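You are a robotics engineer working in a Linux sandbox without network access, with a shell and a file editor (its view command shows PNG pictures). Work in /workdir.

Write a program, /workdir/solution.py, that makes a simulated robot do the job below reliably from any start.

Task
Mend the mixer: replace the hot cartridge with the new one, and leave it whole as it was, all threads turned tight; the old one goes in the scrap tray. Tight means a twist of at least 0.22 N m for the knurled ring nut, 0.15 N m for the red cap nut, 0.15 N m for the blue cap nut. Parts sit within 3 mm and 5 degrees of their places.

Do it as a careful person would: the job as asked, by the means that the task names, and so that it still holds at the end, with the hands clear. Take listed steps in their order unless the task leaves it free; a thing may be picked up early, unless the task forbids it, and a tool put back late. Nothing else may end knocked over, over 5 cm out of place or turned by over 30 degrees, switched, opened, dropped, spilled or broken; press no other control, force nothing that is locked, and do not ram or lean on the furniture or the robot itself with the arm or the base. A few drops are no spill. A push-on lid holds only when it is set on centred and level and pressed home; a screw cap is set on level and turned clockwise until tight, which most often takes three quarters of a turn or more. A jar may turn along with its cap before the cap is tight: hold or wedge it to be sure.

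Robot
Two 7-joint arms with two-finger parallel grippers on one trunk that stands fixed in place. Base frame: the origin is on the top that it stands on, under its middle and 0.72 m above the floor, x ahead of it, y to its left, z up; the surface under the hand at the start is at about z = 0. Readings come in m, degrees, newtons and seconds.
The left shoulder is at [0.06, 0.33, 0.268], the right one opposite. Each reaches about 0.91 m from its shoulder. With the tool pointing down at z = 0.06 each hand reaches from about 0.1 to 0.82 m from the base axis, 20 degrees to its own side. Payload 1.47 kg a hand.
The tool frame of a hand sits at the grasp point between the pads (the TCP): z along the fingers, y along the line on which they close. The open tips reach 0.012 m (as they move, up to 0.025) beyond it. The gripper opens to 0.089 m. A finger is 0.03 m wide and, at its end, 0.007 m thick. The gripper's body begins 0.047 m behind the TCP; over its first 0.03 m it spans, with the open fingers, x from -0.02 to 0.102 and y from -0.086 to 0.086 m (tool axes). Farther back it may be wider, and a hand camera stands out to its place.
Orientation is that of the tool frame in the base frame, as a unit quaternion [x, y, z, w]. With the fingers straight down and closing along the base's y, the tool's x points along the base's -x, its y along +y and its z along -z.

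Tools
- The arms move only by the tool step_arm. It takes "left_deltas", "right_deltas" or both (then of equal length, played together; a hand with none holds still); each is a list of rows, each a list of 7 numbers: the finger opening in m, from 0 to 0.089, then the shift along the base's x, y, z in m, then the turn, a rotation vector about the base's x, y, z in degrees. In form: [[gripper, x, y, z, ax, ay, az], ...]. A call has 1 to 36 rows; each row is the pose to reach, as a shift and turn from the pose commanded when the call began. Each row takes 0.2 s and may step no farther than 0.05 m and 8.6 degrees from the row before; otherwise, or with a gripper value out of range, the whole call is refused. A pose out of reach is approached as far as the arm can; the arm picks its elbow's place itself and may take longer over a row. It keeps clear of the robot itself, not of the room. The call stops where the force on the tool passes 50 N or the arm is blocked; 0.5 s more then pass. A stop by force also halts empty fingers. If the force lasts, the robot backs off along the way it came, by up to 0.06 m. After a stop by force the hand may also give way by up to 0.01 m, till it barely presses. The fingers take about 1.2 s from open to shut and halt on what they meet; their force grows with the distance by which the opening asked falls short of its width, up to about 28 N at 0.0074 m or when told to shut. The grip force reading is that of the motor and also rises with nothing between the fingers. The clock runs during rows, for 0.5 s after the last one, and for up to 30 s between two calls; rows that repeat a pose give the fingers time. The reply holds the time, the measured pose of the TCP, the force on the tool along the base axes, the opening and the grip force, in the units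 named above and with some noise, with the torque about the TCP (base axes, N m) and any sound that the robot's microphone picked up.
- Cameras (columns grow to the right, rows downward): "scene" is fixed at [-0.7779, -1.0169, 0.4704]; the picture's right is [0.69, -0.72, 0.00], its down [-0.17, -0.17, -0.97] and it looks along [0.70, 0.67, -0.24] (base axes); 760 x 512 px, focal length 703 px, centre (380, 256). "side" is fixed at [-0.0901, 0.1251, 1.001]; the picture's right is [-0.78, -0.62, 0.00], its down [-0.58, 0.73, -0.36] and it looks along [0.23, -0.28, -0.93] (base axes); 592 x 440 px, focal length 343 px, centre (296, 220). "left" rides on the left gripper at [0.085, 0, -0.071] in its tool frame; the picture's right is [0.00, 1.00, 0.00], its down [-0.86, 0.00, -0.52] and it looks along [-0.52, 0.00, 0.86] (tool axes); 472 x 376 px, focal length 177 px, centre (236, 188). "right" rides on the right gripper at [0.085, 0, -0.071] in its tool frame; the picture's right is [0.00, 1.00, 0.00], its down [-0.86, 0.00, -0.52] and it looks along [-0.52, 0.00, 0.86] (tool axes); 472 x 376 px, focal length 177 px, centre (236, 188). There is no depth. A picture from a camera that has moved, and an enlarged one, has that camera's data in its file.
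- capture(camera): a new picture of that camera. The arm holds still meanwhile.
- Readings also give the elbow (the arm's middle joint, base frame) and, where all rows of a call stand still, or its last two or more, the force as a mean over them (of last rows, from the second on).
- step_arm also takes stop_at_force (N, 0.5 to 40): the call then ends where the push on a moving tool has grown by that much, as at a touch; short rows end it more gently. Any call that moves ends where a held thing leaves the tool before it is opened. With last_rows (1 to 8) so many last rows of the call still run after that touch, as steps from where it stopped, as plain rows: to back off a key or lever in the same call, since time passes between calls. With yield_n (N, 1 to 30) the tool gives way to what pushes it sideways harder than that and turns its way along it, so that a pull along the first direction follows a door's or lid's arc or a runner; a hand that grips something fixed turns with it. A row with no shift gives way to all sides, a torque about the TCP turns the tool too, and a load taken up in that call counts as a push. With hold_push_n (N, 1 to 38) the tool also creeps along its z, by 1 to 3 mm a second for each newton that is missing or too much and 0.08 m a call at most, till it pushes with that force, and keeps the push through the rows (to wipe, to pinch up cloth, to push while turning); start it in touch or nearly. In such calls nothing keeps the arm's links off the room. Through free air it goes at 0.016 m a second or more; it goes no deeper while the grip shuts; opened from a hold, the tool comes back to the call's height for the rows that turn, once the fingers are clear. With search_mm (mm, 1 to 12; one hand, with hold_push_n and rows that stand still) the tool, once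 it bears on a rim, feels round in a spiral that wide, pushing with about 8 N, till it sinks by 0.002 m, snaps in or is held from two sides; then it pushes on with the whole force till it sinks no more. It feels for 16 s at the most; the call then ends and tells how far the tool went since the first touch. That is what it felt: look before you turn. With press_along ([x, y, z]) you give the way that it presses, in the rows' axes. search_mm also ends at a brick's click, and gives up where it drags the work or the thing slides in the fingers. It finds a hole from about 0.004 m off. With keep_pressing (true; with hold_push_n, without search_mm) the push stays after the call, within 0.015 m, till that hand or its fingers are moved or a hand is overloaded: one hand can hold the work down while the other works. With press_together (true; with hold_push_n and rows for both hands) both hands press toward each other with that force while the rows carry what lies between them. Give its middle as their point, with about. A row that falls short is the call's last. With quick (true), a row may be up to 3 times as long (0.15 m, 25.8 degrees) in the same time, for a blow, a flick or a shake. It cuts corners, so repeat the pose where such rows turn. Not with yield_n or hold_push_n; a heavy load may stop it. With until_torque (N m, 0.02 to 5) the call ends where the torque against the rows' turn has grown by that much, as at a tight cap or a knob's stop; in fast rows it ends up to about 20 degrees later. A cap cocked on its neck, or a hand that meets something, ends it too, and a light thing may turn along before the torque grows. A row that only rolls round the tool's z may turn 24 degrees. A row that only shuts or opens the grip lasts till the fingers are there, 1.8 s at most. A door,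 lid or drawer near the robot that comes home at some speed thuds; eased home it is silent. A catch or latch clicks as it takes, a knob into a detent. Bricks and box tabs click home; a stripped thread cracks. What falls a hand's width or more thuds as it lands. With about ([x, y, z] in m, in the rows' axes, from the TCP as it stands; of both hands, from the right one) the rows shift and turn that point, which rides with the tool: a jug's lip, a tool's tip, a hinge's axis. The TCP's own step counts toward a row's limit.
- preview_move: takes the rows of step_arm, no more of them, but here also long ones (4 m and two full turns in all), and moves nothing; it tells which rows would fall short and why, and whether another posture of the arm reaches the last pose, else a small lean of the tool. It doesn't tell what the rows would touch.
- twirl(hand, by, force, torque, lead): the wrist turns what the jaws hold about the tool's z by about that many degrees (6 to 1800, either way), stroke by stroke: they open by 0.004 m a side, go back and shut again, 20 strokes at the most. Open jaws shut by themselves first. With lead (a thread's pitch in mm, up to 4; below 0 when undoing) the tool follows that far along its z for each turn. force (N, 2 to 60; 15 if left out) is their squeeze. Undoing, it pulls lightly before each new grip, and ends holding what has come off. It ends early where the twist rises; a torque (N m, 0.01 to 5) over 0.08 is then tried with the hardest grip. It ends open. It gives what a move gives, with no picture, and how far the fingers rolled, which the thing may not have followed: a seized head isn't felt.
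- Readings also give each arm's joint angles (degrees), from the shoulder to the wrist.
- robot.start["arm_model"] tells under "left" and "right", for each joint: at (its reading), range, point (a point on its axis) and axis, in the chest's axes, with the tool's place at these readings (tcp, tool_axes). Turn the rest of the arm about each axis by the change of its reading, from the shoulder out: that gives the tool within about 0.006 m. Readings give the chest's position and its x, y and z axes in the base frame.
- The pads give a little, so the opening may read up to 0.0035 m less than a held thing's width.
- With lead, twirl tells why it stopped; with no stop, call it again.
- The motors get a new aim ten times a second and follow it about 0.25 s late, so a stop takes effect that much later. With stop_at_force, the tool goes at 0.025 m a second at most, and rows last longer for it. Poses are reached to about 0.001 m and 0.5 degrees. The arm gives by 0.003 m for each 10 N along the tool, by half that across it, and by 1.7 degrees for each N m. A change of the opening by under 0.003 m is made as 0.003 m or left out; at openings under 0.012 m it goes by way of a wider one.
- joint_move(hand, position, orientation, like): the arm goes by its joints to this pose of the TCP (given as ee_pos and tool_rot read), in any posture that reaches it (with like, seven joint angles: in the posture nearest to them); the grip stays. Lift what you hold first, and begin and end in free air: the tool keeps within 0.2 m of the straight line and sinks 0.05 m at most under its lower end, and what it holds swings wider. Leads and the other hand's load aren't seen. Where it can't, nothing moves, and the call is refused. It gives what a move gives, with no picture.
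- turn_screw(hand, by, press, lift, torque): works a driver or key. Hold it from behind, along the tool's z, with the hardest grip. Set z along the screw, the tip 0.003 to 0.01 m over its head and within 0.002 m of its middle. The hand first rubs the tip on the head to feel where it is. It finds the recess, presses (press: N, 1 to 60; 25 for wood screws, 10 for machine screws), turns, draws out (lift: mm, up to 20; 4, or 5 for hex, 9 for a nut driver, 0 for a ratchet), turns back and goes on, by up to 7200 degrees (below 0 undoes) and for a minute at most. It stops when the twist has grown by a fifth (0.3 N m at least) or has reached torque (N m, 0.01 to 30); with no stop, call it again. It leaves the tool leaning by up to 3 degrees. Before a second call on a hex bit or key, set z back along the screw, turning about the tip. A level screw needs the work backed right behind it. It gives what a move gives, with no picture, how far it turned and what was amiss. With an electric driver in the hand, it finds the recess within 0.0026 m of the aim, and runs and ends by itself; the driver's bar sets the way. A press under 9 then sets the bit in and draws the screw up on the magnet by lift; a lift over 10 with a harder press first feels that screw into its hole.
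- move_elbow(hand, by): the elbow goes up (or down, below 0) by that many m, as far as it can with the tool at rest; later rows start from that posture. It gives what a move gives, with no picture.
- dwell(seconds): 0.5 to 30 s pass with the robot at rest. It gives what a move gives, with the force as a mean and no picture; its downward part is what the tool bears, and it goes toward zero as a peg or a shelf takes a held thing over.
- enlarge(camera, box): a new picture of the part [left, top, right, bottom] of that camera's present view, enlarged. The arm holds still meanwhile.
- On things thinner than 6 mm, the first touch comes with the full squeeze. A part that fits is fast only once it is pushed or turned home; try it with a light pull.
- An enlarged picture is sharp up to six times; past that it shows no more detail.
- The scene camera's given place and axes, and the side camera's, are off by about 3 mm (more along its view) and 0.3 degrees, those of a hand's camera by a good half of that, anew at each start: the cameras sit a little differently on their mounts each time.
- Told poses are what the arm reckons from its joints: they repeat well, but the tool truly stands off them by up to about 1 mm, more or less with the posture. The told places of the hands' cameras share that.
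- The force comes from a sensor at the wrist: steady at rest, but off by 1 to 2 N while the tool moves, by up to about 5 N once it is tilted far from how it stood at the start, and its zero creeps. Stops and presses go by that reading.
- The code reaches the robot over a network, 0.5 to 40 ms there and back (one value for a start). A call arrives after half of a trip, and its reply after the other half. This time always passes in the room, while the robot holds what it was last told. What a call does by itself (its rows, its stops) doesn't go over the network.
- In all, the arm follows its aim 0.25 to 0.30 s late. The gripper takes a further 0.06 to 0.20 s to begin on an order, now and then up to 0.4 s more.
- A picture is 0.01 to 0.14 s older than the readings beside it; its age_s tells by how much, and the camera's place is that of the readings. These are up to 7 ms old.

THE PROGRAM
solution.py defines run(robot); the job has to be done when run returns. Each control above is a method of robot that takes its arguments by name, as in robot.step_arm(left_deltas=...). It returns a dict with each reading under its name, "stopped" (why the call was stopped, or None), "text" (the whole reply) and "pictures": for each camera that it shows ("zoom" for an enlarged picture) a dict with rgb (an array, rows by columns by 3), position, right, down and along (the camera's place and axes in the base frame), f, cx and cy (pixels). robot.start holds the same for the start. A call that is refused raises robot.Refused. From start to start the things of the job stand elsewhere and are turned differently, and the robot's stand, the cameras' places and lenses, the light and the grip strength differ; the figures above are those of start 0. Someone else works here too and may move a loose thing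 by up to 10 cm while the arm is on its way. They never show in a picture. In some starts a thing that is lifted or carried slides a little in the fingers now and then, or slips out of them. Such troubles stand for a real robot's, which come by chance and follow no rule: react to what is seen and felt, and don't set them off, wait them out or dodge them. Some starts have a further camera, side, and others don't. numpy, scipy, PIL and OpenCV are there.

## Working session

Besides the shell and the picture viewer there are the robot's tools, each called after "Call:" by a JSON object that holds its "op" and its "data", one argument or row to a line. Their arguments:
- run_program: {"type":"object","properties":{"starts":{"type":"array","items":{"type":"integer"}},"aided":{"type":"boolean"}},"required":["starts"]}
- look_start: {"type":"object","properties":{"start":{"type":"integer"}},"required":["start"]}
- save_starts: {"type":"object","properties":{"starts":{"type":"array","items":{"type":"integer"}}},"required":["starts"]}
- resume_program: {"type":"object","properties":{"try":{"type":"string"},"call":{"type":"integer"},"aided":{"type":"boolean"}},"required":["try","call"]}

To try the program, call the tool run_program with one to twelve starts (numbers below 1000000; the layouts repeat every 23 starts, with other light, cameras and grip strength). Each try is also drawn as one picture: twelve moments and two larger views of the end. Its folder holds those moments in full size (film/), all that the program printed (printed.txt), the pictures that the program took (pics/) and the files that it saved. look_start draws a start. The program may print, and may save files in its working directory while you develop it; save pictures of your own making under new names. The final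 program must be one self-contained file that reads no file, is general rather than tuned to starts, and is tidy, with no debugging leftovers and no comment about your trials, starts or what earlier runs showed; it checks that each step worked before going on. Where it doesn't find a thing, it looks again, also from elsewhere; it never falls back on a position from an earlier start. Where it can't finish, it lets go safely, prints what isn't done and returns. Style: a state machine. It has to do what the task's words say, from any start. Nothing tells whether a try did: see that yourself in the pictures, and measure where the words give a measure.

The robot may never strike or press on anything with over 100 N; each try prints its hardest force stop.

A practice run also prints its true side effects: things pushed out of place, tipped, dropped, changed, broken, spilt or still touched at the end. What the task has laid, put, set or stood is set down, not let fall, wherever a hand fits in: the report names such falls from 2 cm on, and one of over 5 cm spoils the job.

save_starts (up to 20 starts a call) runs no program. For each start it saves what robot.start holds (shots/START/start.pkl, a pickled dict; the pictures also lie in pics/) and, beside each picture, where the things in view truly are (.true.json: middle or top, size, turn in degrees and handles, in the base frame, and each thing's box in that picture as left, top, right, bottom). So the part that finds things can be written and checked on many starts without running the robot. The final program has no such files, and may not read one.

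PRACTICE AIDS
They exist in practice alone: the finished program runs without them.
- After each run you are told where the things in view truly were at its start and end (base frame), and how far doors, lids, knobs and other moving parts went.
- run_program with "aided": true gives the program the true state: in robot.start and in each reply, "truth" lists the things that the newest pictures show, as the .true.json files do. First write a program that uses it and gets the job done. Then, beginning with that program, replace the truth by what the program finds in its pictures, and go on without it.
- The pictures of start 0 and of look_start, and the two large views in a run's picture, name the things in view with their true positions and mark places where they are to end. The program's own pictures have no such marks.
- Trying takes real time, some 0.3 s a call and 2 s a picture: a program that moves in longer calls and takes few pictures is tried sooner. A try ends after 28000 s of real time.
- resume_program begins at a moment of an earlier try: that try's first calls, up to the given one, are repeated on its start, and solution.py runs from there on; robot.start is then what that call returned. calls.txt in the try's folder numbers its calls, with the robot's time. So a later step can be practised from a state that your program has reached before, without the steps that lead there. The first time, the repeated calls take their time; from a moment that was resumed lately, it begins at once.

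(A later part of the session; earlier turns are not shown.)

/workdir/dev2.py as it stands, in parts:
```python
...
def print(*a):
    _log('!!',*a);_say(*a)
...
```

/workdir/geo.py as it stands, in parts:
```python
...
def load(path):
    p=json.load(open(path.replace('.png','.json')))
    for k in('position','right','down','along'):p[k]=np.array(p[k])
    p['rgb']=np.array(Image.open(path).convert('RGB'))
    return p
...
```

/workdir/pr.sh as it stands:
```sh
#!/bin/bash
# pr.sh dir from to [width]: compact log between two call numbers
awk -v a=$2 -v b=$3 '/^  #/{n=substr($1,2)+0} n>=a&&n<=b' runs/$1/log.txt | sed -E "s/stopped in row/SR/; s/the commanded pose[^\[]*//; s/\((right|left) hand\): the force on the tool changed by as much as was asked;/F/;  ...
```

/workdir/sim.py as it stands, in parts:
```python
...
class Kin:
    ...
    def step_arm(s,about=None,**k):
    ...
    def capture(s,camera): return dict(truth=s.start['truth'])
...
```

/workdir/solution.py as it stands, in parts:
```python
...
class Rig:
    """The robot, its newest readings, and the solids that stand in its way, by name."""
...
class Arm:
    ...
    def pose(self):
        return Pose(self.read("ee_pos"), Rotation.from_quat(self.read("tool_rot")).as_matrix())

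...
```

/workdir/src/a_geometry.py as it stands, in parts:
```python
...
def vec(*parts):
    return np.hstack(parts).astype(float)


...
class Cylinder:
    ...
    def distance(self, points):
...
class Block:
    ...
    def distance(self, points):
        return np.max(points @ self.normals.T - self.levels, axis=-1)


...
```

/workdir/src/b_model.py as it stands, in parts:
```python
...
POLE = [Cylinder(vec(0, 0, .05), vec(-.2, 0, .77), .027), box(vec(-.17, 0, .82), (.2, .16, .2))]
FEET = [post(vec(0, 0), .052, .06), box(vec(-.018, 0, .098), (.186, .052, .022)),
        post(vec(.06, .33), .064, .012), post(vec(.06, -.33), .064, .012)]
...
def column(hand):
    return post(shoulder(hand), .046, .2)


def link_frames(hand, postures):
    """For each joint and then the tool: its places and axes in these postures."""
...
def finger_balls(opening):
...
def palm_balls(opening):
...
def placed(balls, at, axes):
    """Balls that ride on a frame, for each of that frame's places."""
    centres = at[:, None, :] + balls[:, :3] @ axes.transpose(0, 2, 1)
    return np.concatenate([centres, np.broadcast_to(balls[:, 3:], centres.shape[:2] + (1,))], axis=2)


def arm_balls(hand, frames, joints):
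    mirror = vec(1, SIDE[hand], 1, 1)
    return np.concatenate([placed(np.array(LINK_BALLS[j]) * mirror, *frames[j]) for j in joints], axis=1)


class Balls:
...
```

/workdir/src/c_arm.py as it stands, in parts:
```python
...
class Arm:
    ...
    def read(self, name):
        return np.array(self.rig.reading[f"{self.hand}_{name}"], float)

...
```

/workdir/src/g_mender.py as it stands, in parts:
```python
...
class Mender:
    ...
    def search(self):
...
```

Call:
{"op": "run_program", "data": {
  "starts": [9,18,19,1,4,6,15,16,2,33,37,45],
  "aided": true
}}

```text
start 9: the program ran to its end; ended at 118 s after 108 calls; force stops 0; side effects: none; picture: runs/025_start9/film.png
truly, at the start (base frame, m): new cartridge middle [0.178, 0.217, 0.01], turned -10.0 degrees; chrome shroud middle [0.065, 0.225, 0.062], turned -90.0 degrees; tap lever middle [0.043, 0.225, 0.089], turned -90.0 degrees; chrome shroud middle [0.065, 0.075, 0.062], turned -90.0 degrees; tap lever middle [0.043, 0.075, 0.089], turned -90.0 degrees; red cap nut middle [0.065, 0.225, 0.106], turned -90.0 degrees; blue cap nut middle [0.065, 0.075, 0.106], turned -90.0 degrees; scrap top [0.235, -0.15, 0.004], turned -90.0 degrees; leaflet middle [0.411, 0.045, 0.133], turned -90.0 degrees; scrap tray middle [0.235, -0.15, 0.015], turned -90.0 degrees
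truly, at the end (base frame, m): new cartridge middle [0.178, 0.217, 0.01], turned -10.0 degrees; chrome shroud middle [0.065, 0.225, 0.062], turned -90.0 degrees; tap lever middle [0.043, 0.225, 0.089], turned -90.0 degrees; chrome shroud middle [0.065, 0.075, 0.062], turned -90.0 degrees; tap lever middle [0.043, 0.075, 0.089], turned -90.0 degrees; red cap nut middle [0.065, 0.225, 0.106], turned -90.0 degrees; blue cap nut middle [0.065, 0.075, 0.106], turned -90.0 degrees; scrap top [0.235, -0.15, 0.004], turned -90.0 degrees; scrap tray middle [0.235, -0.15, 0.015], turned -90.0 degrees
PICK_UP: the fingers met something on their way to the new cartridge
PICK_UP: the fingers met something on their way to the new cartridge
PICK_UP: the fingers met something on their way to the new cartridge
PICK_UP: the fingers met something on their way to the new cartridge
PICK_UP: the fingers met something on their way to the new cartridge
PICK_UP: the fingers met something on their way to the new cartridge
PICK_UP: the fingers met something on their way to the new cartridge
PICK_UP: the fingers met something on their way to the new cartridge
PICK_UP: the fingers met something on their way to the new cartridge
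Not done: stand ready the new cartridge, which is on the bench.
Not done: take off the red cap nut, which is screwed on the valve.
Not done: take off the lever, which is on the valve.
Not done: take off the shroud, which is on the valve.
Not done: take off the ring nut, which is screwed on the valve.
Not done: scrap the old cartridge, which is on the valve.
Not done: fit the new cartridge, which is on the bench.
Not done: fit the ring nut, which is screwed on the valve.
Not done: fit the shroud, which is on the valve.
Not done: fit the lever, which is on the valve.
Not done: straighten the lever, which is on the valve.
Not done: fit the red cap nut, which is screwed on the valve.
Not done: straighten the lever, which is on the valve.

start 18: the program ran to its end; ended at 86 s after 111 calls; force stops 0; side effects: none; picture: runs/025_start18/film.png
truly, at the start (base frame, m): new cartridge middle [0.172, 0.378, 0.01], turned -88.0 degrees; chrome shroud middle [0.065, 0.225, 0.062], turned -90.0 degrees; tap lever middle [0.043, 0.225, 0.089], turned -90.0 degrees; chrome shroud middle [0.065, 0.075, 0.062], turned -90.0 degrees; tap lever middle [0.043, 0.075, 0.089], turned -90.0 degrees; red cap nut middle [0.065, 0.225, 0.106], turned -90.0 degrees; blue cap nut middle [0.065, 0.075, 0.106], turned -90.0 degrees; scrap top [0.235, -0.15, 0.004], turned -90.0 degrees; leaflet middle [0.389, 0.265, 0.133], turned -103.0 degrees; scrap tray middle [0.235, -0.15, 0.015], turned -90.0 degrees
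truly, at the end (base frame, m): new cartridge middle [0.172, 0.378, 0.01], turned -88.0 degrees; chrome shroud middle [0.065, 0.225, 0.062], turned -90.0 degrees; tap lever middle [0.043, 0.225, 0.089], turned -90.0 degrees; chrome shroud middle [0.065, 0.075, 0.062], turned -90.0 degrees; tap lever middle [0.043, 0.075, 0.089], turned -90.0 degrees; red cap nut middle [0.065, 0.225, 0.106], turned -90.0 degrees; blue cap nut middle [0.065, 0.075, 0.106], turned -90.0 degrees; scrap top [0.235, -0.15, 0.004], turned -90.0 degrees; leaflet middle [0.389, 0.265, 0.133], turned -103.0 degrees
PICK_UP: the left hand did not get where it was sent
PICK_UP: the left hand did not get where it was sent
PICK_UP: the left hand did not get where it was sent
PICK_UP: the left hand did not get where it was sent
PICK_UP: the left hand did not get where it was sent
PICK_UP: the left hand did not get where it was sent
PICK_UP: the left hand did not get where it was sent
PICK_UP: the left hand did not get where it was sent
PICK_UP: the left hand did not get where it was sent
Not done: stand ready the new cartridge, which is on the bench.
Not done: take off the red cap nut, which is screwed on the valve.
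Not done: take off the lever, which is on the valve.
Not done: take off the shroud, which is on the valve.
Not done: take off the ring nut, which is screwed on the valve.
Not done: scrap the old cartridge, which is on the valve.
Not done: fit the new cartridge, which is on the bench.
Not done: fit the ring nut, which is screwed on the valve.
Not done: fit the shroud, which is on the valve.
Not done: fit the lever, which is on the valve.
Not done: straighten the lever, which is on the valve.
Not done: fit the red cap nut, which is screwed on the valve.
Not done: straighten the lever, which is on the valve.

start 19: the program ran to its end; ended at 991 s after 516 calls; force stops 0; side effects: none; picture: runs/025_start19/film.png
truly, at the start (base frame, m): new cartridge middle [0.174, 0.416, 0.01], turned 90.0 degrees; chrome shroud middle [0.065, 0.225, 0.062], turned -90.0 degrees; tap lever middle [0.043, 0.225, 0.089], turned -90.0 degrees; chrome shroud middle [0.065, 0.075, 0.062], turned -90.0 degrees; tap lever middle [0.043, 0.075, 0.089], turned -90.0 degrees; red cap nut middle [0.065, 0.225, 0.106], turned -90.0 degrees; blue cap nut middle [0.065, 0.075, 0.106], turned -90.0 degrees; scrap top [0.235, -0.15, 0.004], turned -90.0 degrees; leaflet middle [0.418, 0.263, 0.133], turned -105.0 degrees; scrap tray middle [0.235, -0.15, 0.015], turned -90.0 degrees
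truly, at the end (base frame, m): new cartridge middle [0.065, 0.225, 0.069], turned -5.0 degrees; chrome shroud middle [0.066, 0.224, 0.062], turned -152.0 degrees; tap lever middle [0.043, 0.226, 0.089], turned -89.0 degrees; chrome shroud middle [0.065, 0.075, 0.062], turned -90.0 degrees; tap lever middle [0.043, 0.075, 0.089], turned -90.0 degrees; red cap nut middle [0.065, 0.225, 0.106], turned 148.0 degrees; blue cap nut middle [0.065, 0.075, 0.106], turned -90.0 degrees; hot cartridge middle [0.242, -0.157, 0.014], turned -135.0 degrees; scrap top [0.235, -0.15, 0.004], turned -90.0 degrees; scrap tray middle [0.235, -0.15, 0.015], turned -90.0 degrees
The mixer is mended.

start 1: the program ran to its end; ended at 822 s after 416 calls; force stops 0; side effects: none; picture: runs/025_start1/film.png
truly, at the start (base frame, m): new cartridge middle [0.082, -0.02, 0.047], turned 99.0 degrees; chrome shroud middle [0.065, -0.075, 0.062], turned -90.0 degrees; tap lever middle [0.043, -0.075, 0.089], turned -90.0 degrees; chrome shroud middle [0.065, -0.225, 0.062], turned -90.0 degrees; tap lever middle [0.043, -0.225, 0.089], turned -90.0 degrees; red cap nut middle [0.065, -0.075, 0.106], turned -90.0 degrees; blue cap nut middle [0.065, -0.225, 0.106], turned -90.0 degrees; scrap top [0.235, -0.45, 0.004], turned -90.0 degrees; leaflet middle [0.414, -0.081, 0.133], turned -73.0 degrees; scrap tray middle [0.235, -0.45, 0.015], turned -90.0 degrees
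truly, at the end (base frame, m): new cartridge middle [0.065, -0.075, 0.069], turned -43.0 degrees; chrome shroud middle [0.065, -0.076, 0.062], turned 167.0 degrees; tap lever middle [0.043, -0.075, 0.089], turned -91.0 degrees; chrome shroud middle [0.065, -0.225, 0.062], turned -90.0 degrees; tap lever middle [0.043, -0.225, 0.089], turned -90.0 degrees; red cap nut middle [0.065, -0.075, 0.106], turned -100.0 degrees; blue cap nut middle [0.065, -0.225, 0.106], turned -90.0 degrees; hot cartridge middle [0.238, -0.461, 0.014], turned -164.0 degrees; scrap top [0.235, -0.45, 0.004], turned -90.0 degrees
The mixer is mended.

start 4: the program ran to its end; ended at 932 s after 485 calls; force stops 0; side effects: none; picture: runs/025_start4/film.png
truly, at the start (base frame, m): new cartridge middle [0.382, 0.404, 0.039], turned -113.0 degrees; chrome shroud middle [0.065, 0.225, 0.062], turned -90.0 degrees; tap lever middle [0.043, 0.225, 0.089], turned -90.0 degrees; chrome shroud middle [0.065, 0.075, 0.062], turned -90.0 degrees; tap lever middle [0.043, 0.075, 0.089], turned -90.0 degrees; red cap nut middle [0.065, 0.225, 0.106], turned -90.0 degrees; blue cap nut middle [0.065, 0.075, 0.106], turned -90.0 degrees; scrap top [0.235, -0.15, 0.004], turned -90.0 degrees; leaflet middle [0.424, 0.103, 0.133], turned -91.0 degrees; scrap tray middle [0.235, -0.15, 0.015], turned -90.0 degrees
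truly, at the end (base frame, m): new cartridge middle [0.065, 0.225, 0.069], turned -126.0 degrees; chrome shroud middle [0.065, 0.226, 0.062], turned -93.0 degrees; tap lever middle [0.044, 0.226, 0.089], turned -91.0 degrees; chrome shroud middle [0.065, 0.075, 0.062], turned -90.0 degrees; tap lever middle [0.043, 0.075, 0.089], turned -90.0 degrees; red cap nut middle [0.065, 0.225, 0.106], turned 33.0 degrees; blue cap nut middle [0.065, 0.075, 0.106], turned -90.0 degrees; hot cartridge middle [0.243, -0.158, 0.014], turned -136.0 degrees; scrap top [0.235, -0.15, 0.004], turned -90.0 degrees; scrap tray middle [0.235, -0.15, 0.015], turned -90.0 degrees
The mixer is mended.

start 6: the program ran to its end; ended at 971 s after 510 calls; force stops 0; side effects: none; picture: runs/025_start6/film.png
truly, at the start (base frame, m): new cartridge middle [0.119, 0.111, 0.047], turned 164.0 degrees; chrome shroud middle [0.065, 0.225, 0.062], turned -90.0 degrees; tap lever middle [0.043, 0.225, 0.089], turned -90.0 degrees; chrome shroud middle [0.065, 0.075, 0.062], turned -90.0 degrees; tap lever middle [0.043, 0.075, 0.089], turned -90.0 degrees; red cap nut middle [0.065, 0.225, 0.106], turned -90.0 degrees; blue cap nut middle [0.065, 0.075, 0.106], turned -90.0 degrees; scrap top [0.235, -0.15, 0.004], turned -90.0 degrees; leaflet middle [0.386, 0.257, 0.133], turned -102.0 degrees; scrap tray middle [0.235, -0.15, 0.015], turned -90.0 degrees
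truly, at the end (base frame, m): new cartridge middle [0.065, 0.225, 0.069], turned 85.0 degrees; chrome shroud middle [0.065, 0.225, 0.062], turned -164.0 degrees; tap lever middle [0.043, 0.226, 0.089], turned -91.0 degrees; chrome shroud middle [0.065, 0.075, 0.062], turned -90.0 degrees; tap lever middle [0.043, 0.075, 0.089], turned -90.0 degrees; red cap nut middle [0.065, 0.225, 0.106], turned 70.0 degrees; blue cap nut middle [0.065, 0.075, 0.106], turned -90.0 degrees; hot cartridge middle [0.244, -0.158, 0.014], turned -136.0 degrees; scrap top [0.235, -0.15, 0.004], turned -90.0 degrees; scrap tray middle [0.235, -0.15, 0.015], turned -90.0 degrees
The mixer is mended.

start 15: the program ran to its end; ended at 752 s after 382 calls; force stops 0; side effects: none; picture: runs/025_start15/film.png
truly, at the start (base frame, m): new cartridge middle [0.168, 0.09, 0.039], turned 26.0 degrees; chrome shroud middle [0.065, -0.075, 0.062], turned -90.0 degrees; tap lever middle [0.043, -0.075, 0.089], turned -90.0 degrees; chrome shroud middle [0.065, -0.225, 0.062], turned -90.0 degrees; tap lever middle [0.043, -0.225, 0.089], turned -90.0 degrees; red cap nut middle [0.065, -0.075, 0.106], turned -90.0 degrees; blue cap nut middle [0.065, -0.225, 0.106], turned -90.0 degrees; scrap top [0.235, -0.45, 0.004], turned -90.0 degrees; leaflet middle [0.422, -0.043, 0.133], turned -73.0 degrees; scrap tray middle [0.235, -0.45, 0.015], turned -90.0 degrees
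truly, at the end (base frame, m): new cartridge middle [0.065, -0.075, 0.069], turned -112.0 degrees; chrome shroud middle [0.065, -0.076, 0.062], turned -113.0 degrees; tap lever middle [0.042, -0.075, 0.089], turned -90.0 degrees; chrome shroud middle [0.065, -0.225, 0.062], turned -90.0 degrees; tap lever middle [0.043, -0.225, 0.089], turned -90.0 degrees; red cap nut middle [0.065, -0.075, 0.106], turned -171.0 degrees; blue cap nut middle [0.065, -0.225, 0.106], turned -90.0 degrees; hot cartridge middle [0.237, -0.46, 0.014], turned -163.0 degrees; scrap top [0.235, -0.45, 0.004], turned -90.0 degrees
The mixer is mended.

start 16: the program ran to its end; ended at 905 s after 456 calls; force stops 0; side effects: none; picture: runs/025_start16/film.png
truly, at the start (base frame, m): new cartridge middle [0.256, 0.426, 0.045], turned -5.0 degrees; chrome shroud middle [0.065, 0.225, 0.062], turned -90.0 degrees; tap lever middle [0.043, 0.225, 0.089], turned -90.0 degrees; chrome shroud middle [0.065, 0.075, 0.062], turned -90.0 degrees; tap lever middle [0.043, 0.075, 0.089], turned -90.0 degrees; red cap nut middle [0.065, 0.225, 0.106], turned -90.0 degrees; blue cap nut middle [0.065, 0.075, 0.106], turned -90.0 degrees; scrap top [0.235, -0.15, 0.004], turned -90.0 degrees; leaflet middle [0.433, 0.159, 0.133], turned -77.0 degrees; scrap tray middle [0.235, -0.15, 0.015], turned -90.0 degrees
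truly, at the end (base frame, m): new cartridge middle [0.065, 0.225, 0.069], turned 5.0 degrees; chrome shroud middle [0.066, 0.225, 0.062], turned -123.0 degrees; tap lever middle [0.043, 0.226, 0.089], turned -92.0 degrees; chrome shroud middle [0.065, 0.075, 0.062], turned -90.0 degrees; tap lever middle [0.043, 0.075, 0.089], turned -90.0 degrees; red cap nut middle [0.065, 0.225, 0.106], turned 14.0 degrees; blue cap nut middle [0.065, 0.075, 0.106], turned -90.0 degrees; hot cartridge middle [0.242, -0.156, 0.014], turned -136.0 degrees; scrap top [0.235, -0.15, 0.004], turned -90.0 degrees; scrap tray middle [0.235, -0.15, 0.015], turned -90.0 degrees
The mixer is mended.

start 2: the program ran to its end; ended at 964 s after 485 calls; force stops 0; side effects: none; picture: runs/025_start2/film.png
truly, at the start (base frame, m): new cartridge middle [0.223, 0.264, 0.039], turned -115.0 degrees; chrome shroud middle [0.065, 0.225, 0.062], turned -90.0 degrees; tap lever middle [0.043, 0.225, 0.089], turned -90.0 degrees; chrome shroud middle [0.065, 0.075, 0.062], turned -90.0 degrees; tap lever middle [0.043, 0.075, 0.089], turned -90.0 degrees; red cap nut middle [0.065, 0.225, 0.106], turned -90.0 degrees; blue cap nut middle [0.065, 0.075, 0.106], turned -90.0 degrees; scrap top [0.235, -0.15, 0.004], turned -90.0 degrees; leaflet middle [0.38, 0.167, 0.133], turned -88.0 degrees; scrap tray middle [0.235, -0.15, 0.015], turned -90.0 degrees
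truly, at the end (base frame, m): new cartridge middle [0.065, 0.225, 0.069], turned -126.0 degrees; chrome shroud middle [0.066, 0.225, 0.062], turned -61.0 degrees; tap lever middle [0.043, 0.226, 0.089], turned -90.0 degrees; chrome shroud middle [0.065, 0.075, 0.062], turned -90.0 degrees; tap lever middle [0.043, 0.075, 0.089], turned -90.0 degrees; red cap nut middle [0.065, 0.225, 0.106], turned 59.0 degrees; blue cap nut middle [0.065, 0.075, 0.106], turned -90.0 degrees; hot cartridge middle [0.245, -0.159, 0.014], turned -136.0 degrees; scrap top [0.235, -0.15, 0.004], turned -90.0 degrees; scrap tray middle [0.235, -0.15, 0.015], turned -90.0 degrees
PICK_UP: the lever slipped from the fingers
The mixer is mended.

start 33: the program ran to its end; ended at 947 s after 473 calls; force stops 0; side effects: none; picture: runs/025_start33/film.png
truly, at the start (base frame, m): new cartridge middle [0.197, 0.255, 0.039], turned -117.0 degrees; chrome shroud middle [0.065, 0.225, 0.062], turned -90.0 degrees; tap lever middle [0.043, 0.225, 0.089], turned -90.0 degrees; chrome shroud middle [0.065, 0.075, 0.062], turned -90.0 degrees; tap lever middle [0.043, 0.075, 0.089], turned -90.0 degrees; red cap nut middle [0.065, 0.225, 0.106], turned -90.0 degrees; blue cap nut middle [0.065, 0.075, 0.106], turned -90.0 degrees; scrap top [0.235, -0.15, 0.004], turned -90.0 degrees; leaflet middle [0.361, 0.187, 0.133], turned -89.0 degrees
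truly, at the end (base frame, m): new cartridge middle [0.065, 0.225, 0.069], turned 156.0 degrees; chrome shroud middle [0.066, 0.225, 0.062], turned -63.0 degrees; tap lever middle [0.044, 0.226, 0.089], turned -91.0 degrees; chrome shroud middle [0.065, 0.075, 0.062], turned -90.0 degrees; tap lever middle [0.043, 0.075, 0.089], turned -90.0 degrees; red cap nut middle [0.065, 0.225, 0.106], turned 57.0 degrees; blue cap nut middle [0.065, 0.075, 0.106], turned -90.0 degrees; hot cartridge middle [0.243, -0.157, 0.014], turned -135.0 degrees; scrap top [0.235, -0.15, 0.004], turned -90.0 degrees; scrap tray middle [0.235, -0.15, 0.015], turned -90.0 degrees
The mixer is mended.

start 37: the program ran to its end; ended at 961 s after 494 calls; force stops 0; side effects: none; picture: runs/025_start37/film.png
truly, at the start (base frame, m): new cartridge middle [0.113, 0.124, 0.047], turned 97.0 degrees; chrome shroud middle [0.065, 0.225, 0.062], turned -90.0 degrees; tap lever middle [0.043, 0.225, 0.089], turned -90.0 degrees; chrome shroud middle [0.065, 0.075, 0.062], turned -90.0 degrees; tap lever middle [0.043, 0.075, 0.089], turned -90.0 degrees; red cap nut middle [0.065, 0.225, 0.106], turned -90.0 degrees; blue cap nut middle [0.065, 0.075, 0.106], turned -90.0 degrees; scrap top [0.235, -0.15, 0.004], turned -90.0 degrees; leaflet middle [0.412, 0.115, 0.133], turned -88.0 degrees; scrap tray middle [0.235, -0.15, 0.015], turned -90.0 degrees
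truly, at the end (base frame, m): new cartridge middle [0.066, 0.225, 0.069], turned 34.0 degrees; chrome shroud middle [0.066, 0.225, 0.062], turned -78.0 degrees; tap lever middle [0.044, 0.226, 0.089], turned -91.0 degrees; chrome shroud middle [0.065, 0.075, 0.062], turned -90.0 degrees; tap lever middle [0.043, 0.075, 0.089], turned -90.0 degrees; red cap nut middle [0.065, 0.225, 0.106], turned 58.0 degrees; blue cap nut middle [0.065, 0.075, 0.106], turned -90.0 degrees; hot cartridge middle [0.243, -0.158, 0.014], turned -135.0 degrees; scrap top [0.235, -0.15, 0.004], turned -90.0 degrees; scrap tray middle [0.235, -0.15, 0.015], turned -90.0 degrees
The mixer is mended.

start 45: the program ran to its end; ended at 928 s after 470 calls; force stops 0; side effects: none; picture: runs/025_start45/film.png
truly, at the start (base frame, m): new cartridge middle [0.228, 0.204, 0.039], turned 170.0 degrees; chrome shroud middle [0.065, 0.225, 0.062], turned -90.0 degrees; tap lever middle [0.043, 0.225, 0.089], turned -90.0 degrees; chrome shroud middle [0.065, 0.075, 0.062], turned -90.0 degrees; tap lever middle [0.043, 0.075, 0.089], turned -90.0 degrees; red cap nut middle [0.065, 0.225, 0.106], turned -90.0 degrees; blue cap nut middle [0.065, 0.075, 0.106], turned -90.0 degrees; scrap top [0.235, -0.15, 0.004], turned -90.0 degrees; leaflet middle [0.404, 0.179, 0.133], turned -93.0 degrees; scrap tray middle [0.235, -0.15, 0.015], turned -90.0 degrees
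truly, at the end (base frame, m): new cartridge middle [0.065, 0.225, 0.069], turned 144.0 degrees; chrome shroud middle [0.065, 0.226, 0.062], turned -63.0 degrees; tap lever middle [0.044, 0.225, 0.089], turned -91.0 degrees; chrome shroud middle [0.065, 0.075, 0.062], turned -90.0 degrees; tap lever middle [0.043, 0.075, 0.089], turned -90.0 degrees; red cap nut middle [0.065, 0.225, 0.106], turned 55.0 degrees; blue cap nut middle [0.065, 0.075, 0.106], turned -90.0 degrees; hot cartridge middle [0.243, -0.158, 0.014], turned -135.0 degrees; scrap top [0.235, -0.15, 0.004], turned -90.0 degrees; scrap tray middle [0.235, -0.15, 0.015], turned -90.0 degrees
The mixer is mended.
```

```bash
cd /workdir; ./pr.sh 025_start9 12 26 190; echo; ./pr.sh 025_start18 12 32 220;  echo; grep -B7 -A12 "slipped" runs/025_start2/log.txt | sed -E "s/ q=\[[^]]*\]//; s/ +/ /g" | cut -c1-200
```

```text
 #12 joint l t=20.5 p=[-0.4982, 0.5328, 0.3114] F=[0.3, 0.3, 0.0] Mz=0.0 o=0.0887 g=0.0 
 #13 joint r t=22.9 p=[0.0501, 0.0674, 0.2926] F=[0.2, 0.0, 0.2] Mz=0.0 o=0.0887 g=0.0 
@ pick_up new cartridge call 15 t=22.9 cpu=5
 #16 joint r t=26.6 p=[0.1356, 0.1432, 0.1392] F=[0.2, 0.1, -0.3] Mz=0.0 o=0.0887 g=0.0 
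 sees new cartridge [0.178, 0.217, 0.01] -10.0 90 off [0. 0. 0.]
 #19 step_1 r t=28.4 p=[0.1357, 0.1432, 0.1392] F=[0.1, 0.1, -0.1] Mz=0.0 o=0.0337 g=0.0 
 #20 joint r t=30.5 p=[0.2257, 0.2008, 0.0781] F=[0.0, 0.1, 0.2] Mz=0.0 o=0.0337 g=0.0 
 #21 joint r t=31.7 p=[0.1839, 0.2497, 0.0811] F=[-0.2, -0.1, 0.2] Mz=0.01 o=0.0337 g=0.0 
 sees new cartridge [0.178, 0.217, 0.01] -10.0 90 off [-0.2 0.9 0. ]
 #24 step_1 r t=32.6 p=[0.1843, 0.2512, 0.0817] F=[-0.1, 0.0, 0.2] Mz=0.0 o=0.0337 g=0.1 
 #25 step_13 r t=34.8 p=[0.1842, 0.2507, 0.0567] F=[0.2, 0.1, 0.2] Mz=-0.01 o=0.0337 g=0.1 {'stop_a': 5} 
!! PICK_UP: the fingers met something on their way to the new cartridge
@ recover new cartridge call 25 t=34.8 cpu=5
 #26 step_1 r t=35.6 p=[0.1841, 0.2507, 0.0568] F=[0.1, 0.1, 0.1] Mz=-0.01 o=0.0337 g=0.1 
@ pick_up new cartridge call 26 t=35.6 cpu=5

 #12 joint l t=19.2 p=[-0.5004, 0.5325, 0.3107] F=[0.2, 0.0, -0.2] Mz=-0.01 o=0.0888 g=0.0 
 #13 joint r t=21.3 p=[0.0499, 0.0675, 0.2926] F=[-0.3, 0.7, -0.2] Mz=0.01 o=0.0888 g=0.1 
@ pick_up new cartridge call 15 t=21.3 cpu=5
 #16 joint r t=25.6 p=[0.2497, -0.2506, 0.4001] F=[-0.2, 0.0, -0.1] Mz=0.0 o=0.0888 g=0.0 
 #17 joint r t=27.3 p=[0.3405, -0.4322, 0.4374] F=[-0.3, 0.2, 0.1] Mz=0.0 o=0.0888 g=0.1 
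 #18 joint l t=31.6 p=[-0.0392, 0.7039, 0.3748] F=[-0.5, -0.5, 0.0] Mz=0.03 o=0.0888 g=0.1 
 #19 joint l t=34.3 p=[0.2799, 0.5226, 0.4089] F=[-0.4, 0.1, -0.1] Mz=0.01 o=0.0888 g=0.0 
 #20 joint l t=36.3 p=[0.25, 0.25, 0.3999] F=[0.0, 0.3, -0.2] Mz=0.0 o=0.0888 g=0.1 
 #21 joint l t=38.0 p=[0.2177, 0.3949, 0.1005] F=[-0.4, -0.3, 0.1] Mz=-0.01 o=0.0888 g=0.0 
 sees new cartridge [0.172, 0.378, 0.01] -88.0 90 off [0. 0. 0.]
 #24 step_1 l t=39.6 p=[0.2177, 0.3947, 0.1005] F=[-0.1, -0.3, 0.1] Mz=-0.01 o=0.0339 g=0.0 
 #25 DECLINED joint_move was refused: it found no way there; nothing moved
 #26 step_6 l t=41.4 p=[0.1654, 0.3785, 0.0832] F=[0.0, 0.5, 0.1] Mz=0.04 o=0.0339 g=0.1 
 sees new cartridge [0.172, 0.378, 0.01] -88.0 90 off [-0.2 0.9 0. ]
 #29 step_1 l t=42.1 p=[0.1655, 0.3785, 0.0832] F=[0.0, 0.3, 0.1] Mz=0.02 o=0.0339 g=0.1 
!! PICK_UP: the left hand did not get where it was sent
@ recover new cartridge call 29 t=42.1 cpu=7
 #30 step_1 l t=42.9 p=[0.1655, 0.3785, 0.0832] F=[0.1, 0.4, 0.0] Mz=0.03 o=0.0339 g=0.1 
@ pick_up new cartridge call 30 t=42.9 cpu=7
 #31 joint l t=44.0 p=[0.2188, 0.3956, 0.1003] F=[-0.3, 0.1, -0.2] Mz=0.0 o=0.0339 g=0.1 
 sees new cartridge [0.172, 0.378, 0.01] -88.0 90 off [-0.6 -0.3 0. ]

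 #372 step_1 r t=769.5 p=[0.3369, -0.1506, 0.1385] F=[0.2, 0.3, 0.3] Mz=0.02 o=0.042 g=0.1 
 #373 joint r t=771.2 p=[0.4106, -0.1815, 0.077] F=[0.1, 0.2, 0.1] Mz=0.04 o=0.042 g=0.1 
 sees lever [0.414, -0.13, 0.009] -161.0 0 off [1.9 1.3 0. ]
 #376 step_1 r t=772.1 p=[0.4127, -0.1803, 0.0774] F=[0.8, 0.3, 0.0] Mz=0.06 o=0.042 g=0.0 
 #377 step_13 r t=775.3 p=[0.4182, -0.1609, 0.0321] F=[0.5, 0.3, 0.1] Mz=0.05 o=0.042 g=0.1 {'stop_a': 5} 
 #378 step_1 r t=776.7 p=[0.4182, -0.1609, 0.0319] F=[0.6, 0.4, -0.1] Mz=0.07 o=0.0276 g=28.0 
 #379 step_6 r t=778.1 p=[0.4138, -0.1763, 0.0677] F=[0.3, 0.2, -0.1] Mz=0.04 o=0.0 g=19.2 stopped in row 5 (right hand): the held thing left the tool; the commanded pose is now the measured one 
!! PICK_UP: the lever slipped from the fingers
@ recover lever call 379 t=778.1 cpu=31
 #380 step_1 r t=779.7 p=[0.4136, -0.1768, 0.0675] F=[0.5, 0.5, 0.1] Mz=0.04 o=0.0424 g=0.1 
@ search lever call 380 t=779.7 cpu=31
 #381 joint r t=781.0 p=[0.4435, -0.1452, 0.167] F=[0.9, 0.2, -0.3] Mz=0.07 o=0.0424 g=0.0 
 #382 joint r t=782.5 p=[0.3514, -0.1118, 0.2792] F=[-0.1, 0.2, 0.3] Mz=0.02 o=0.0424 g=0.1 
@ pick_up lever call 384 t=782.5 cpu=31
 #385 joint r t=784.3 p=[0.3341, -0.1608, 0.1379] F=[0.5, 0.0, 0.6] Mz=0.03 o=0.0424 g=0.1 
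 sees lever [0.411, -0.14, 0.009] -159.0 0 off [0. 0. 0.]
 #388 step_1 r t=785.2 p=[0.334, -0.1607, 0.1379] F=[0.1, 0.1, -0.1] Mz=0.03 o=0.0424 g=0.0 
 #389 joint r t=787.1 p=[0.4122, -0.1901, 0.0777] F=[0.8, 0.2, -0.1] Mz=0.07 o=0.0424 g=0.1 
 sees lever [0.411, -0.14, 0.009] -159.0 0 off [-0.1 -0.2 0. ]
 #392 step_1 r t=788.0 p=[0.4124, -0.1908, 0.0776] F=[0.7, 0.2, 0.1] Mz=0.06 o=0.0424 g=0.2 
```

```bash
cd /workdir && for r in runs/025_start{19,1,4,6,15,16,2,33,37,45}; do echo "$r: $(grep -E '^   twist|^@ tighten|^   rod' $r/log.txt | sed -E 's/   twist //; s/@ tighten (...).*/|\1/; s/   rod/R/' | tr '\n' ' ')"; done; grep -h "^   T held" runs/025*/log.txt | awk '{print}' | python3 -c "
import sys,re
for l in sys.stdin:
    m=re.search(r'tool \[(.*)\]',l)
    if m:
        v=[float(x) for x in m[1].split()]
        if max(map(abs,v))>2.5 or not 'tilt 0' in l and 'old' not in l: print(l.strip())
"; grep -h "^   sees" runs/025*/log.txt | python3 -c "
import sys,re
for l in sys.stdin:
    m=re.search(r'off \[(.*)\]',l)
    v=[float(x) for x in m[1].split()]
    if max(map(abs,v))>4 and 'old' not in l: print(l.strip())
"; grep -c "search" runs/025*/log.txt | tr '\n' ' '
```

```text
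runs/025_start19: |rin -0.036 0.327 R -89.0 |red -0.082 0.236 R -89.0 
runs/025_start1: |rin 0.009 0.518 R -90.0 |red -0.0 0.23 0.16 0.14 0.15 0.11 0.05 -0.02 0.07 0.12 0.3 R -91.0 
runs/025_start4: |rin -0.027 0.491 R -91.0 |red -0.036 0.041 0.067 0.058 0.166 0.175 0.175 0.157 0.094 -0.034 0.091 0.158 0.24 R -91.0 
runs/025_start6: |rin -0.011 0.035 0.237 0.323 0.427 R -103.0 R -90.0 |red 0.01 0.15 0.188 0.168 0.185 0.217 0.211 0.239 0.195 0.258 0.152 0.147 0.192 0.189 0.3 R -91.0 
runs/025_start15: |rin -0.0 0.061 0.199 0.252 0.342 0.394 R -90.0 |red -0.01 0.13 0.18 0.25 R -90.0 
runs/025_start16: |rin -0.033 0.358 R -91.0 |red -0.053 0.159 0.141 0.196 0.144 0.004 0.04 0.047 0.056 -0.039 0.038 0.179 0.214 R -92.0 
runs/025_start2: |rin 0.03 0.364 0.284 0.287 0.258 0.187 -0.075 0.343 0.561 R -90.0 |red 0.008 0.329 R -90.0 
runs/025_start33: |rin -0.032 0.095 0.279 0.347 R -90.0 |red -0.087 0.255 R -91.0 
runs/025_start37: |rin 0.01 0.088 0.269 0.286 0.417 R -91.0 |red -0.012 0.347 R -91.0 
runs/025_start45: |rin 0.053 0.208 0.105 0.206 0.369 0.594 R -91.0 |red 0.044 0.38 R -91.0 
T held lever [0.18, 0.319, 0.059] yaw -115.0 tilt 1 off(mm) [-0.7 -0.4 -0. ] tool [-0.   0.8  0.1] dyaw -0
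T held new cartridge [0.2, 0.23, 0.06] yaw 119.0 tilt 90 off(mm) [-0.6 -0.2  0.5] tool [-0.8 -0.2  0. ] dyaw -79
T held red cap nut [0.065, 0.226, 0.134] yaw 52.0 tilt 1 off(mm) [1.3 1.4 0.1] tool [-0.3 -1.9  0. ] dyaw -38
T held new cartridge [0.064, 0.225, 0.114] yaw 156.0 tilt 1 off(mm) [-0.4  0.7 -1.7] tool [-0.2 -0.1  1.9] dyaw 66
T held red cap nut [0.2, 0.29, 0.057] yaw 78.0 tilt 1 off(mm) [ 0.7 -0.4 -0.4] tool [ 0.7 -0.6  0.2] dyaw 13
T held shroud [0.065, 0.225, 0.144] yaw -78.0 tilt 1 off(mm) [-0.  -0.6 -0.3] tool [0.6 0.3 0.1] dyaw -168
T held red cap nut [0.2, 0.268, 0.058] yaw 68.0 tilt 3 off(mm) [-0.2 -1.6  0.9] tool [ 1.1  0.2 -1.5] dyaw 18
T held red cap nut [0.066, 0.225, 0.134] yaw 78.0 tilt 3 off(mm) [-0.9  0.1  0.3] tool [-0.8  0.6 -0. ] dyaw -12
sees lever [0.129, 0.081, 0.009] -92.0 0 off [-46.4  71.9   0. ]
runs/025_start1/log.txt:0 runs/025_start15/log.txt:0 runs/025_start16/log.txt:1 runs/025_start18/log.txt:0 runs/025_start19/log.txt:0 runs/025_start2/log.txt:1 runs/025_start33/log.txt:0 runs/025_start37/log.txt:0 runs/025_start4/log.txt:0 runs/025_start45/log.txt:2 runs/025_start6/log.txt:3 runs/025_start9/log.txt:0 
```

```bash
cd /workdir && grep -E "^  #(20|21|24|25) " runs/025_start9/log.txt | cut -c1-260; grep -E "^  #(21|26|29) " runs/025_start18/log.txt | cut -c1-260; grep -E "^  #(2[0-9]|3[0-9]) " runs/025_start19/log.txt | cut -c1-200 | sed -E 's/F=.*q=/q=/'; grep -ihE "crack|sound|thud|click" runs/025*/log.txt | cut -c1-200 | head; grep -c DECLINED runs/025*/log.txt | tr '\n' ' '; python3 -c "
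import pickle
m=pickle.load(open('shots/0/start.pkl','rb'))['arm_model']['left']
print(m)" | cut -c1-1200
```

```text
  #20 joint r t=30.5 p=[0.2257, 0.2008, 0.0781] F=[0.0, 0.1, 0.2] Mz=0.0 o=0.0337 g=0.0 q=[75, 53, 0, 62, -5, 94, 2]   
  #21 joint r t=31.7 p=[0.1839, 0.2497, 0.0811] F=[-0.2, -0.1, 0.2] Mz=0.01 o=0.0337 g=0.0 q=[77, 64, 3, 41, -3, 102, -1]   
  #24 step_1 r t=32.6 p=[0.1843, 0.2512, 0.0817] F=[-0.1, 0.0, 0.2] Mz=0.0 o=0.0337 g=0.1 q=[77, 65, 3, 40, -3, 102, -1]   
  #25 step_13 r t=34.8 p=[0.1842, 0.2507, 0.0567] F=[0.2, 0.1, 0.2] Mz=-0.01 o=0.0337 g=0.1 q=[77, 65, 3, 43, -3, 99, -1] {'stop_a': 5}  
  #21 joint l t=38.0 p=[0.2177, 0.3949, 0.1005] F=[-0.4, -0.3, 0.1] Mz=-0.01 o=0.0888 g=0.0 q=[-22, -33, 0, 167, 0, 66, -1]   
  #26 step_6 l t=41.4 p=[0.1654, 0.3785, 0.0832] F=[0.0, 0.5, 0.1] Mz=0.04 o=0.0339 g=0.1 q=[-17, -23, 4, 167, -5, 72, -6]   
  #29 step_1 l t=42.1 p=[0.1655, 0.3785, 0.0832] F=[0.0, 0.3, 0.1] Mz=0.02 o=0.0339 g=0.1 q=[-17, -23, 4, 167, -5, 72, -6]   
  #20 joint l t=39.3 p=[0.2586, 0.4164, 0.1388] q=[-25, -50, 2, 171, 2, 59, 155]   ['head pan, tilt: [23.7, 68.5]']
  #23 step_1 l t=41.0 p=[0.2586, 0.4164, 0.1387] q=[-25, -50, 2, 171, 2, 59, 155]   ['head pan, tilt: [23.7, 68.5]']
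  #24 joint l t=43.5 p=[0.2092, 0.4116, 0.1005] q=[-22, -34, 1, 168, -6, 66, 72]   ['head pan, tilt: [23.7, 68.5]']
  #25 joint l t=45.8 p=[0.1565, 0.4156, 0.0809] q=[-19, -17, -1, 165, -13, 72, -11]   ['head pan, tilt: [23.7, 68.5]']
  #28 step_1 l t=46.7 p=[0.1569, 0.4171, 0.0811] q=[-19, -17, -1, 164, -14, 72, -11]   ['head pan, tilt: [23.7, 68.5]']
  #29 step_13 l t=49.9 p=[0.1566, 0.4168, 0.0309] q=[-20, -5, -2, 166, -16, 59, -8] {'stop_a': 5}  ['head pan, tilt: [23.7, 68.5]']
  #30 step_1 l t=51.5 p=[0.1563, 0.4168, 0.0307] q=[-20, -5, -2, 166, -16, 59, -8]   ['head pan, tilt: [23.7, 68.5]']
  #31 step_5 l t=53.1 p=[0.1569, 0.4163, 0.0811] q=[-19, -17, -1, 164, -14, 72, -11]   ['head pan, tilt: [23.7, 68.5]']
  #32 joint l t=55.2 p=[0.1851, 0.2214, 0.0805] q=[8, -18, 1, 166, 26, 68, 21]   ['head pan, tilt: [23.7, 68.5]']
  #35 step_2 l t=56.3 p=[0.184, 0.2217, 0.0512] q=[9, -11, 1, 167, 29, 61, 18]   ['head pan, tilt: [23.7, 68.5]']
  #36 step_8 l t=58.4 p=[0.1842, 0.2218, 0.03] q=[10, -6, 1, 167, 31, 56, 15] {'stop_a': 4} stopped in row 8 (left hand): the force on the tool changed by a
  #37 step_2 l t=59.4 p=[0.1845, 0.2216, 0.0294] q=[10, -5, 1, 167, 31, 56, 14] {'stop_a': 4} stopped in row 2 (left hand): the force on the tool changed by
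  #38 step_1 l t=60.8 p=[0.1845, 0.2216, 0.0293] q=[10, -5, 1, 167, 31, 56, 14]   ['head pan, tilt: [23.7, 68.5]']
  #39 step_3 l t=62.0 p=[0.1846, 0.2217, 0.0794] q=[8, -19, 1, 166, 26, 68, 21]   ['head pan, tilt: [23.7, 68.5]']
runs/025_start1/log.txt:0 runs/025_start15/log.txt:0 runs/025_start16/log.txt:0 runs/025_start18/log.txt:9 runs/025_start19/log.txt:0 runs/025_start2/log.txt:0 runs/025_start33/log.txt:0 runs/025_start37/log.txt:3 runs/025_start4/log.txt:0 runs/025_start45/log.txt:0 runs/025_start6/log.txt:0 runs/025_start9/log.txt:0 {'at': [43.43, -4.23, 11.36, 97.26, 0.81, 86.79, -125.24], 'range': [[-175.0, 175.0], [-116.0, 118.0], [-175.0, 175.0], [-3.0, 181.0], [-175.0, 175.0], [-95.0, 178.0], [-175.0, 175.0]], 'point': [[0.06, 0.33, 0.0], [0.06, 0.33, 0.0], [0.0443, 0.3448, 0.2922], [0.0745, 0.302, 0.296], [0.2736, 0.0188, 0.3548], [0.2736, 0.0188, 0.3548], [0.3176, -0.0433, 0.2579]], 'axis': [[0.0, 0.0, -1.0], [0.6875, 0.7262, 0.0], [0.0535, -0.0507, -0.9973], [0.8166, 0.577, 0.0145], [-0.5768, 0.8151, 0.0544], [0.8163, 0.5777, 0.0005], [-0.0013, 0.001, 1.0]], 'slides': [False, False, False, False, False, False, False], 'tcp': [0.3178, -0.0435, 0.1081], 'tool_axes': [[-1.0, -0.0008, -0.0013], [-0.0008, 1.0, -0.001], [0.0013, -0.001, -1.0]]}
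```

```bash
cd /workdir && cat src/[a-d]_*.py > solution.py && cat >> solution.py <<'E'
def run(robot):
    rig=Rig(robot)
    h='right' if rig.arms['right'].pose.at[2]<.2 else 'left'
    arm=rig.arms[h];arm.grip=.0337
    print(arm.pose.at,arm.posture)
    d=[0,0,-.05] if h=='right' else [-.012,0,-.002]
    r=robot.preview_move(**{h+'_deltas':[[.0337,d[0]*s,d[1]*s,d[2]*s,0,0,0] for s in(.25,.5,.75,1)]+([[.0337,-.012,0,-.05,0,0,0]] if h=='left' else [])});print(r['text'])
    r=robot.step_arm(**{h+'_deltas':[[.0337,d[0]*s,d[1]*s,d[2]*s,0,0,0] for s in np.linspace(1/13,1,13)]},stop_at_force=5);print(r['text'][-900:])
    robot.capture(camera='scene')
E
sed -n 24,27p runs/025_start9/calls.txt | cut -c1-200;  sed -n 28,31p runs/025_start18/calls.txt | cut -c1-200
```

```text
24 32.6 s step_arm
25 34.8 s step_arm
26 35.6 s step_arm
27 38.1 s joint_move
28 42.1 s step_arm
29 42.9 s step_arm
30 44.0 s joint_move
31 44.0 s capture
```

Call:
{"op": "resume_program", "data": {
  "try": "025_start9",
  "call": 24
}}

```text
start 9: the program ran to its end; ended at 35 s after 3 calls; force stops 0; side effects: none; picture: runs/026_start9/film.png
truly, at the start (base frame, m): new cartridge middle [0.178, 0.217, 0.01], turned -10.0 degrees; chrome shroud middle [0.065, 0.225, 0.062], turned -90.0 degrees; tap lever middle [0.043, 0.225, 0.089], turned -90.0 degrees; chrome shroud middle [0.065, 0.075, 0.062], turned -90.0 degrees; tap lever middle [0.043, 0.075, 0.089], turned -90.0 degrees; red cap nut middle [0.065, 0.225, 0.106], turned -90.0 degrees; blue cap nut middle [0.065, 0.075, 0.106], turned -90.0 degrees; scrap top [0.235, -0.15, 0.004], turned -90.0 degrees; leaflet middle [0.411, 0.045, 0.133], turned -90.0 degrees; scrap tray middle [0.235, -0.15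, 0.015], turned -90.0 degrees
truly, at the end (base frame, m): new cartridge middle [0.178, 0.217, 0.01], turned -10.0 degrees; chrome shroud middle [0.065, 0.225, 0.062], turned -90.0 degrees; tap lever middle [0.043, 0.225, 0.089], turned -90.0 degrees; chrome shroud middle [0.065, 0.075, 0.062], turned -90.0 degrees; tap lever middle [0.043, 0.075, 0.089], turned -90.0 degrees; red cap nut middle [0.065, 0.225, 0.106], turned -90.0 degrees; blue cap nut middle [0.065, 0.075, 0.106], turned -90.0 degrees; scrap top [0.235, -0.15, 0.004], turned -90.0 degrees; leaflet middle [0.411, 0.045, 0.133], turned -90.0 degrees; scrap tray middle [0.235, -0.15, 0.015], turned -90.0 degrees
[0.1842 0.2511 0.0816] [ 77.2  64.7   2.9  39.8  -3.  102.5  -0.7]
right hand would fall short: row 3, 4 (row 3: the arm would meet the robot's body; short by 0.013 m and 0.0 degrees; no clear posture reaches the last pose from here; it does with the tool turned by [12.0, 7.0, -5.0] degrees about the base axes)
time: 34.8
left_ee_pos: [-0.4984, 0.5338, 0.3119]
left_tool_rot: [-0.018, 1.0, -0.001, 0.0]
left_ft_force: [0.2, 0.0, 0.0]
left_moment: [0.0, 0.02, 0.0]
left_opening: 0.0887
left_finger_force: 0.1
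left_joint angles: [-157.0, 24.8, -4.2, 70.3, 1.7, 84.9, 21.1]
left_elbow: [-0.098, 0.3929, 0.5119]
right_ee_pos: [0.1847, 0.2512, 0.057]
right_tool_rot: [0.746, 0.624, -0.179, 0.15]
right_ft_force: [0.1, 0.1, 0.1]
right_moment: [-0.01, 0.01, -0.01]
right_opening: 0.0337
right_finger_force: 0.0
right_joint angles: [77.1, 65.7, 2.9, 41.8, -3.1, 99.4, -0.6]
right_elbow: [0.1219, -0.0478, 0.3409]
right hand out of reach, approached as far as the arm can: row 8 (row 8: the arm would meet the robot's body; short by 0.006 m and 0.0 degrees)
right joints allow a turn about the tool's z of: [0.0, -30.0]
chest position: [-0.0, 0.0, 0.2679]
chest axes: [[1.0, 0.0, 0.0], [0.0, 1.0, 0.0], [0.0, 0.0, 1.0]]
```

Call:
{"op": "resume_program", "data": {
  "try": "025_start18",
  "call": 26
}}

```text
start 18: the program ran to its end; ended at 43 s after 3 calls; force stops 0; side effects: none; picture: runs/027_start18/film.png
truly, at the start (base frame, m): new cartridge middle [0.172, 0.378, 0.01], turned -88.0 degrees; chrome shroud middle [0.065, 0.225, 0.062], turned -90.0 degrees; tap lever middle [0.043, 0.225, 0.089], turned -90.0 degrees; chrome shroud middle [0.065, 0.075, 0.062], turned -90.0 degrees; tap lever middle [0.043, 0.075, 0.089], turned -90.0 degrees; red cap nut middle [0.065, 0.225, 0.106], turned -90.0 degrees; blue cap nut middle [0.065, 0.075, 0.106], turned -90.0 degrees; scrap top [0.235, -0.15, 0.004], turned -90.0 degrees; leaflet middle [0.389, 0.265, 0.133], turned -103.0 degrees; scrap tray middle [0.235, -0.15, 0.015], turned -90.0 degrees
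truly, at the end (base frame, m): new cartridge middle [0.172, 0.378, 0.01], turned -88.0 degrees; chrome shroud middle [0.065, 0.225, 0.062], turned -90.0 degrees; tap lever middle [0.043, 0.225, 0.089], turned -90.0 degrees; chrome shroud middle [0.065, 0.075, 0.062], turned -90.0 degrees; tap lever middle [0.043, 0.075, 0.089], turned -90.0 degrees; red cap nut middle [0.065, 0.225, 0.106], turned -90.0 degrees; blue cap nut middle [0.065, 0.075, 0.106], turned -90.0 degrees; scrap top [0.235, -0.15, 0.004], turned -90.0 degrees; leaflet middle [0.389, 0.265, 0.133], turned -103.0 degrees
[0.1656 0.3786 0.0829] [-17.3 -22.5   3.5 166.8  -4.6  72.1  -6.2]
left hand would fall short: row 1, 2, 3, 4, 5 (row 1: the arm would meet the robot's body; short by 0.003 m and 0.0 degrees; no clear posture reaches the last pose from here; it does with the tool turned by [-15.0, -23.0, 13.0] degrees about the base axes)
_ee_pos: [0.1654, 0.3785, 0.0828]
left_tool_rot: [0.948, 0.045, -0.315, 0.012]
left_ft_force: [0.0, 0.4, 0.2]
left_moment: [-0.03, -0.04, 0.04]
left_opening: 0.0339
left_finger_force: 0.0
left_joint angles: [-17.3, -22.5, 3.5, 166.8, -4.6, 72.1, -6.2]
left_elbow: [-0.0002, 0.3081, 0.5592]
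left hand out of reach, approached as far as the arm can: row 4 (row 4: the arm would meet the robot's body; short by 0.004 m and 0.0 degrees)
right_ee_pos: [0.3404, -0.4319, 0.437]
right_tool_rot: [0.933, -0.359, -0.001, 0.001]
right_ft_force: [-0.2, 0.1, 0.0]
right_moment: [-0.02, -0.03, 0.0]
right_opening: 0.0888
right_finger_force: 0.1
right_joint angles: [-19.4, -29.9, -0.3, 109.9, -0.3, 100.2, 22.4]
right_elbow: [-0.035, -0.2971, 0.5481]
left joints allow a turn about the tool's z of: [0.0, -50.0]
chest position: [-0.0002, 0.0, 0.268]
chest axes: [[1.0, 0.0, 0.0], [0.0, 1.0, 0.0], [0.0, 0.0, 1.0]]
```

```bash
cd /workdir && cat > t4.py <<'E'
import sys
exec(open('sim.py').read())
for h,q in(('right',[77.1, 65.7, 2.9, 41.8, -3.1, 99.4, -0.6]),('left',[-17.3, -22.5, 3.5, 166.8, -4.6, 72.1, -6.2]),('left',[-20, -5, -2, 166, -16, 59, -8]),('left',[-25, -50, 2, 171, 2, 59, 155]),('left',[10, -5, 1, 167, 31, 56, 14])):
    fr=link_frames(h,vec(q));print(h,q)
    sets={f'L{j}':arm_balls(h,fr,(j,))[0] for j in(2,3,4,5)};sets['palm']=placed(palm_balls(.034),*fr[-1])[0];sets['fing']=placed(finger_balls(.034),*fr[-1])[0]
    ob={'pole':POLE[0],'colL':column('left'),'colR':column('right'),'own0':Balls(arm_balls(h,fr,(0,))[0]),'own1':Balls(arm_balls(h,fr,(1,))[0]),'bracket':FEET[1]}
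    for n,b in sets.items():
        print('  ',n,{k:(int(1000*(o.distance(b[:,:3])-b[:,3]).min()),int((o.distance(b[:,:3])-b[:,3]).argmin())) for k,o in ob.items() if (o.distance(b[:,:3])-b[:,3]).min()<.05})
E
python3 t4.py; ls runs/026_start9/pics runs/027_start18/pics
```

```text
right [77.1, 65.7, 2.9, 41.8, -3.1, 99.4, -0.6]
   L2 {'own1': (-40, 0)}
   L3 {'own1': (28, 0)}
   L4 {}
   L5 {}
   palm {'colL': (32, 10)}
   fing {}
left [-17.3, -22.5, 3.5, 166.8, -4.6, 72.1, -6.2]
   L2 {'own1': (-40, 0)}
   L3 {'own1': (28, 0)}
   L4 {}
   L5 {}
   palm {}
   fing {'colL': (39, 19)}
left [-20, -5, -2, 166, -16, 59, -8]
   L2 {'own1': (-40, 0)}
   L3 {'own1': (28, 0)}
   L4 {}
   L5 {}
   palm {}
   fing {'colL': (45, 19)}
left [-25, -50, 2, 171, 2, 59, 155]
   L2 {'own1': (-40, 0)}
   L3 {'own1': (28, 0)}
   L4 {}
   L5 {}
   palm {}
   fing {}
left [10, -5, 1, 167, 31, 56, 14]
   L2 {'own1': (-40, 0)}
   L3 {'own1': (28, 0)}
   L4 {}
   L5 {}
   palm {}
   fing {}
runs/026_start9/pics:
033_scene.json
033_scene.png

runs/027_start18/pics:
033_left.json
033_left.png
036_scene.json
036_scene.png
```

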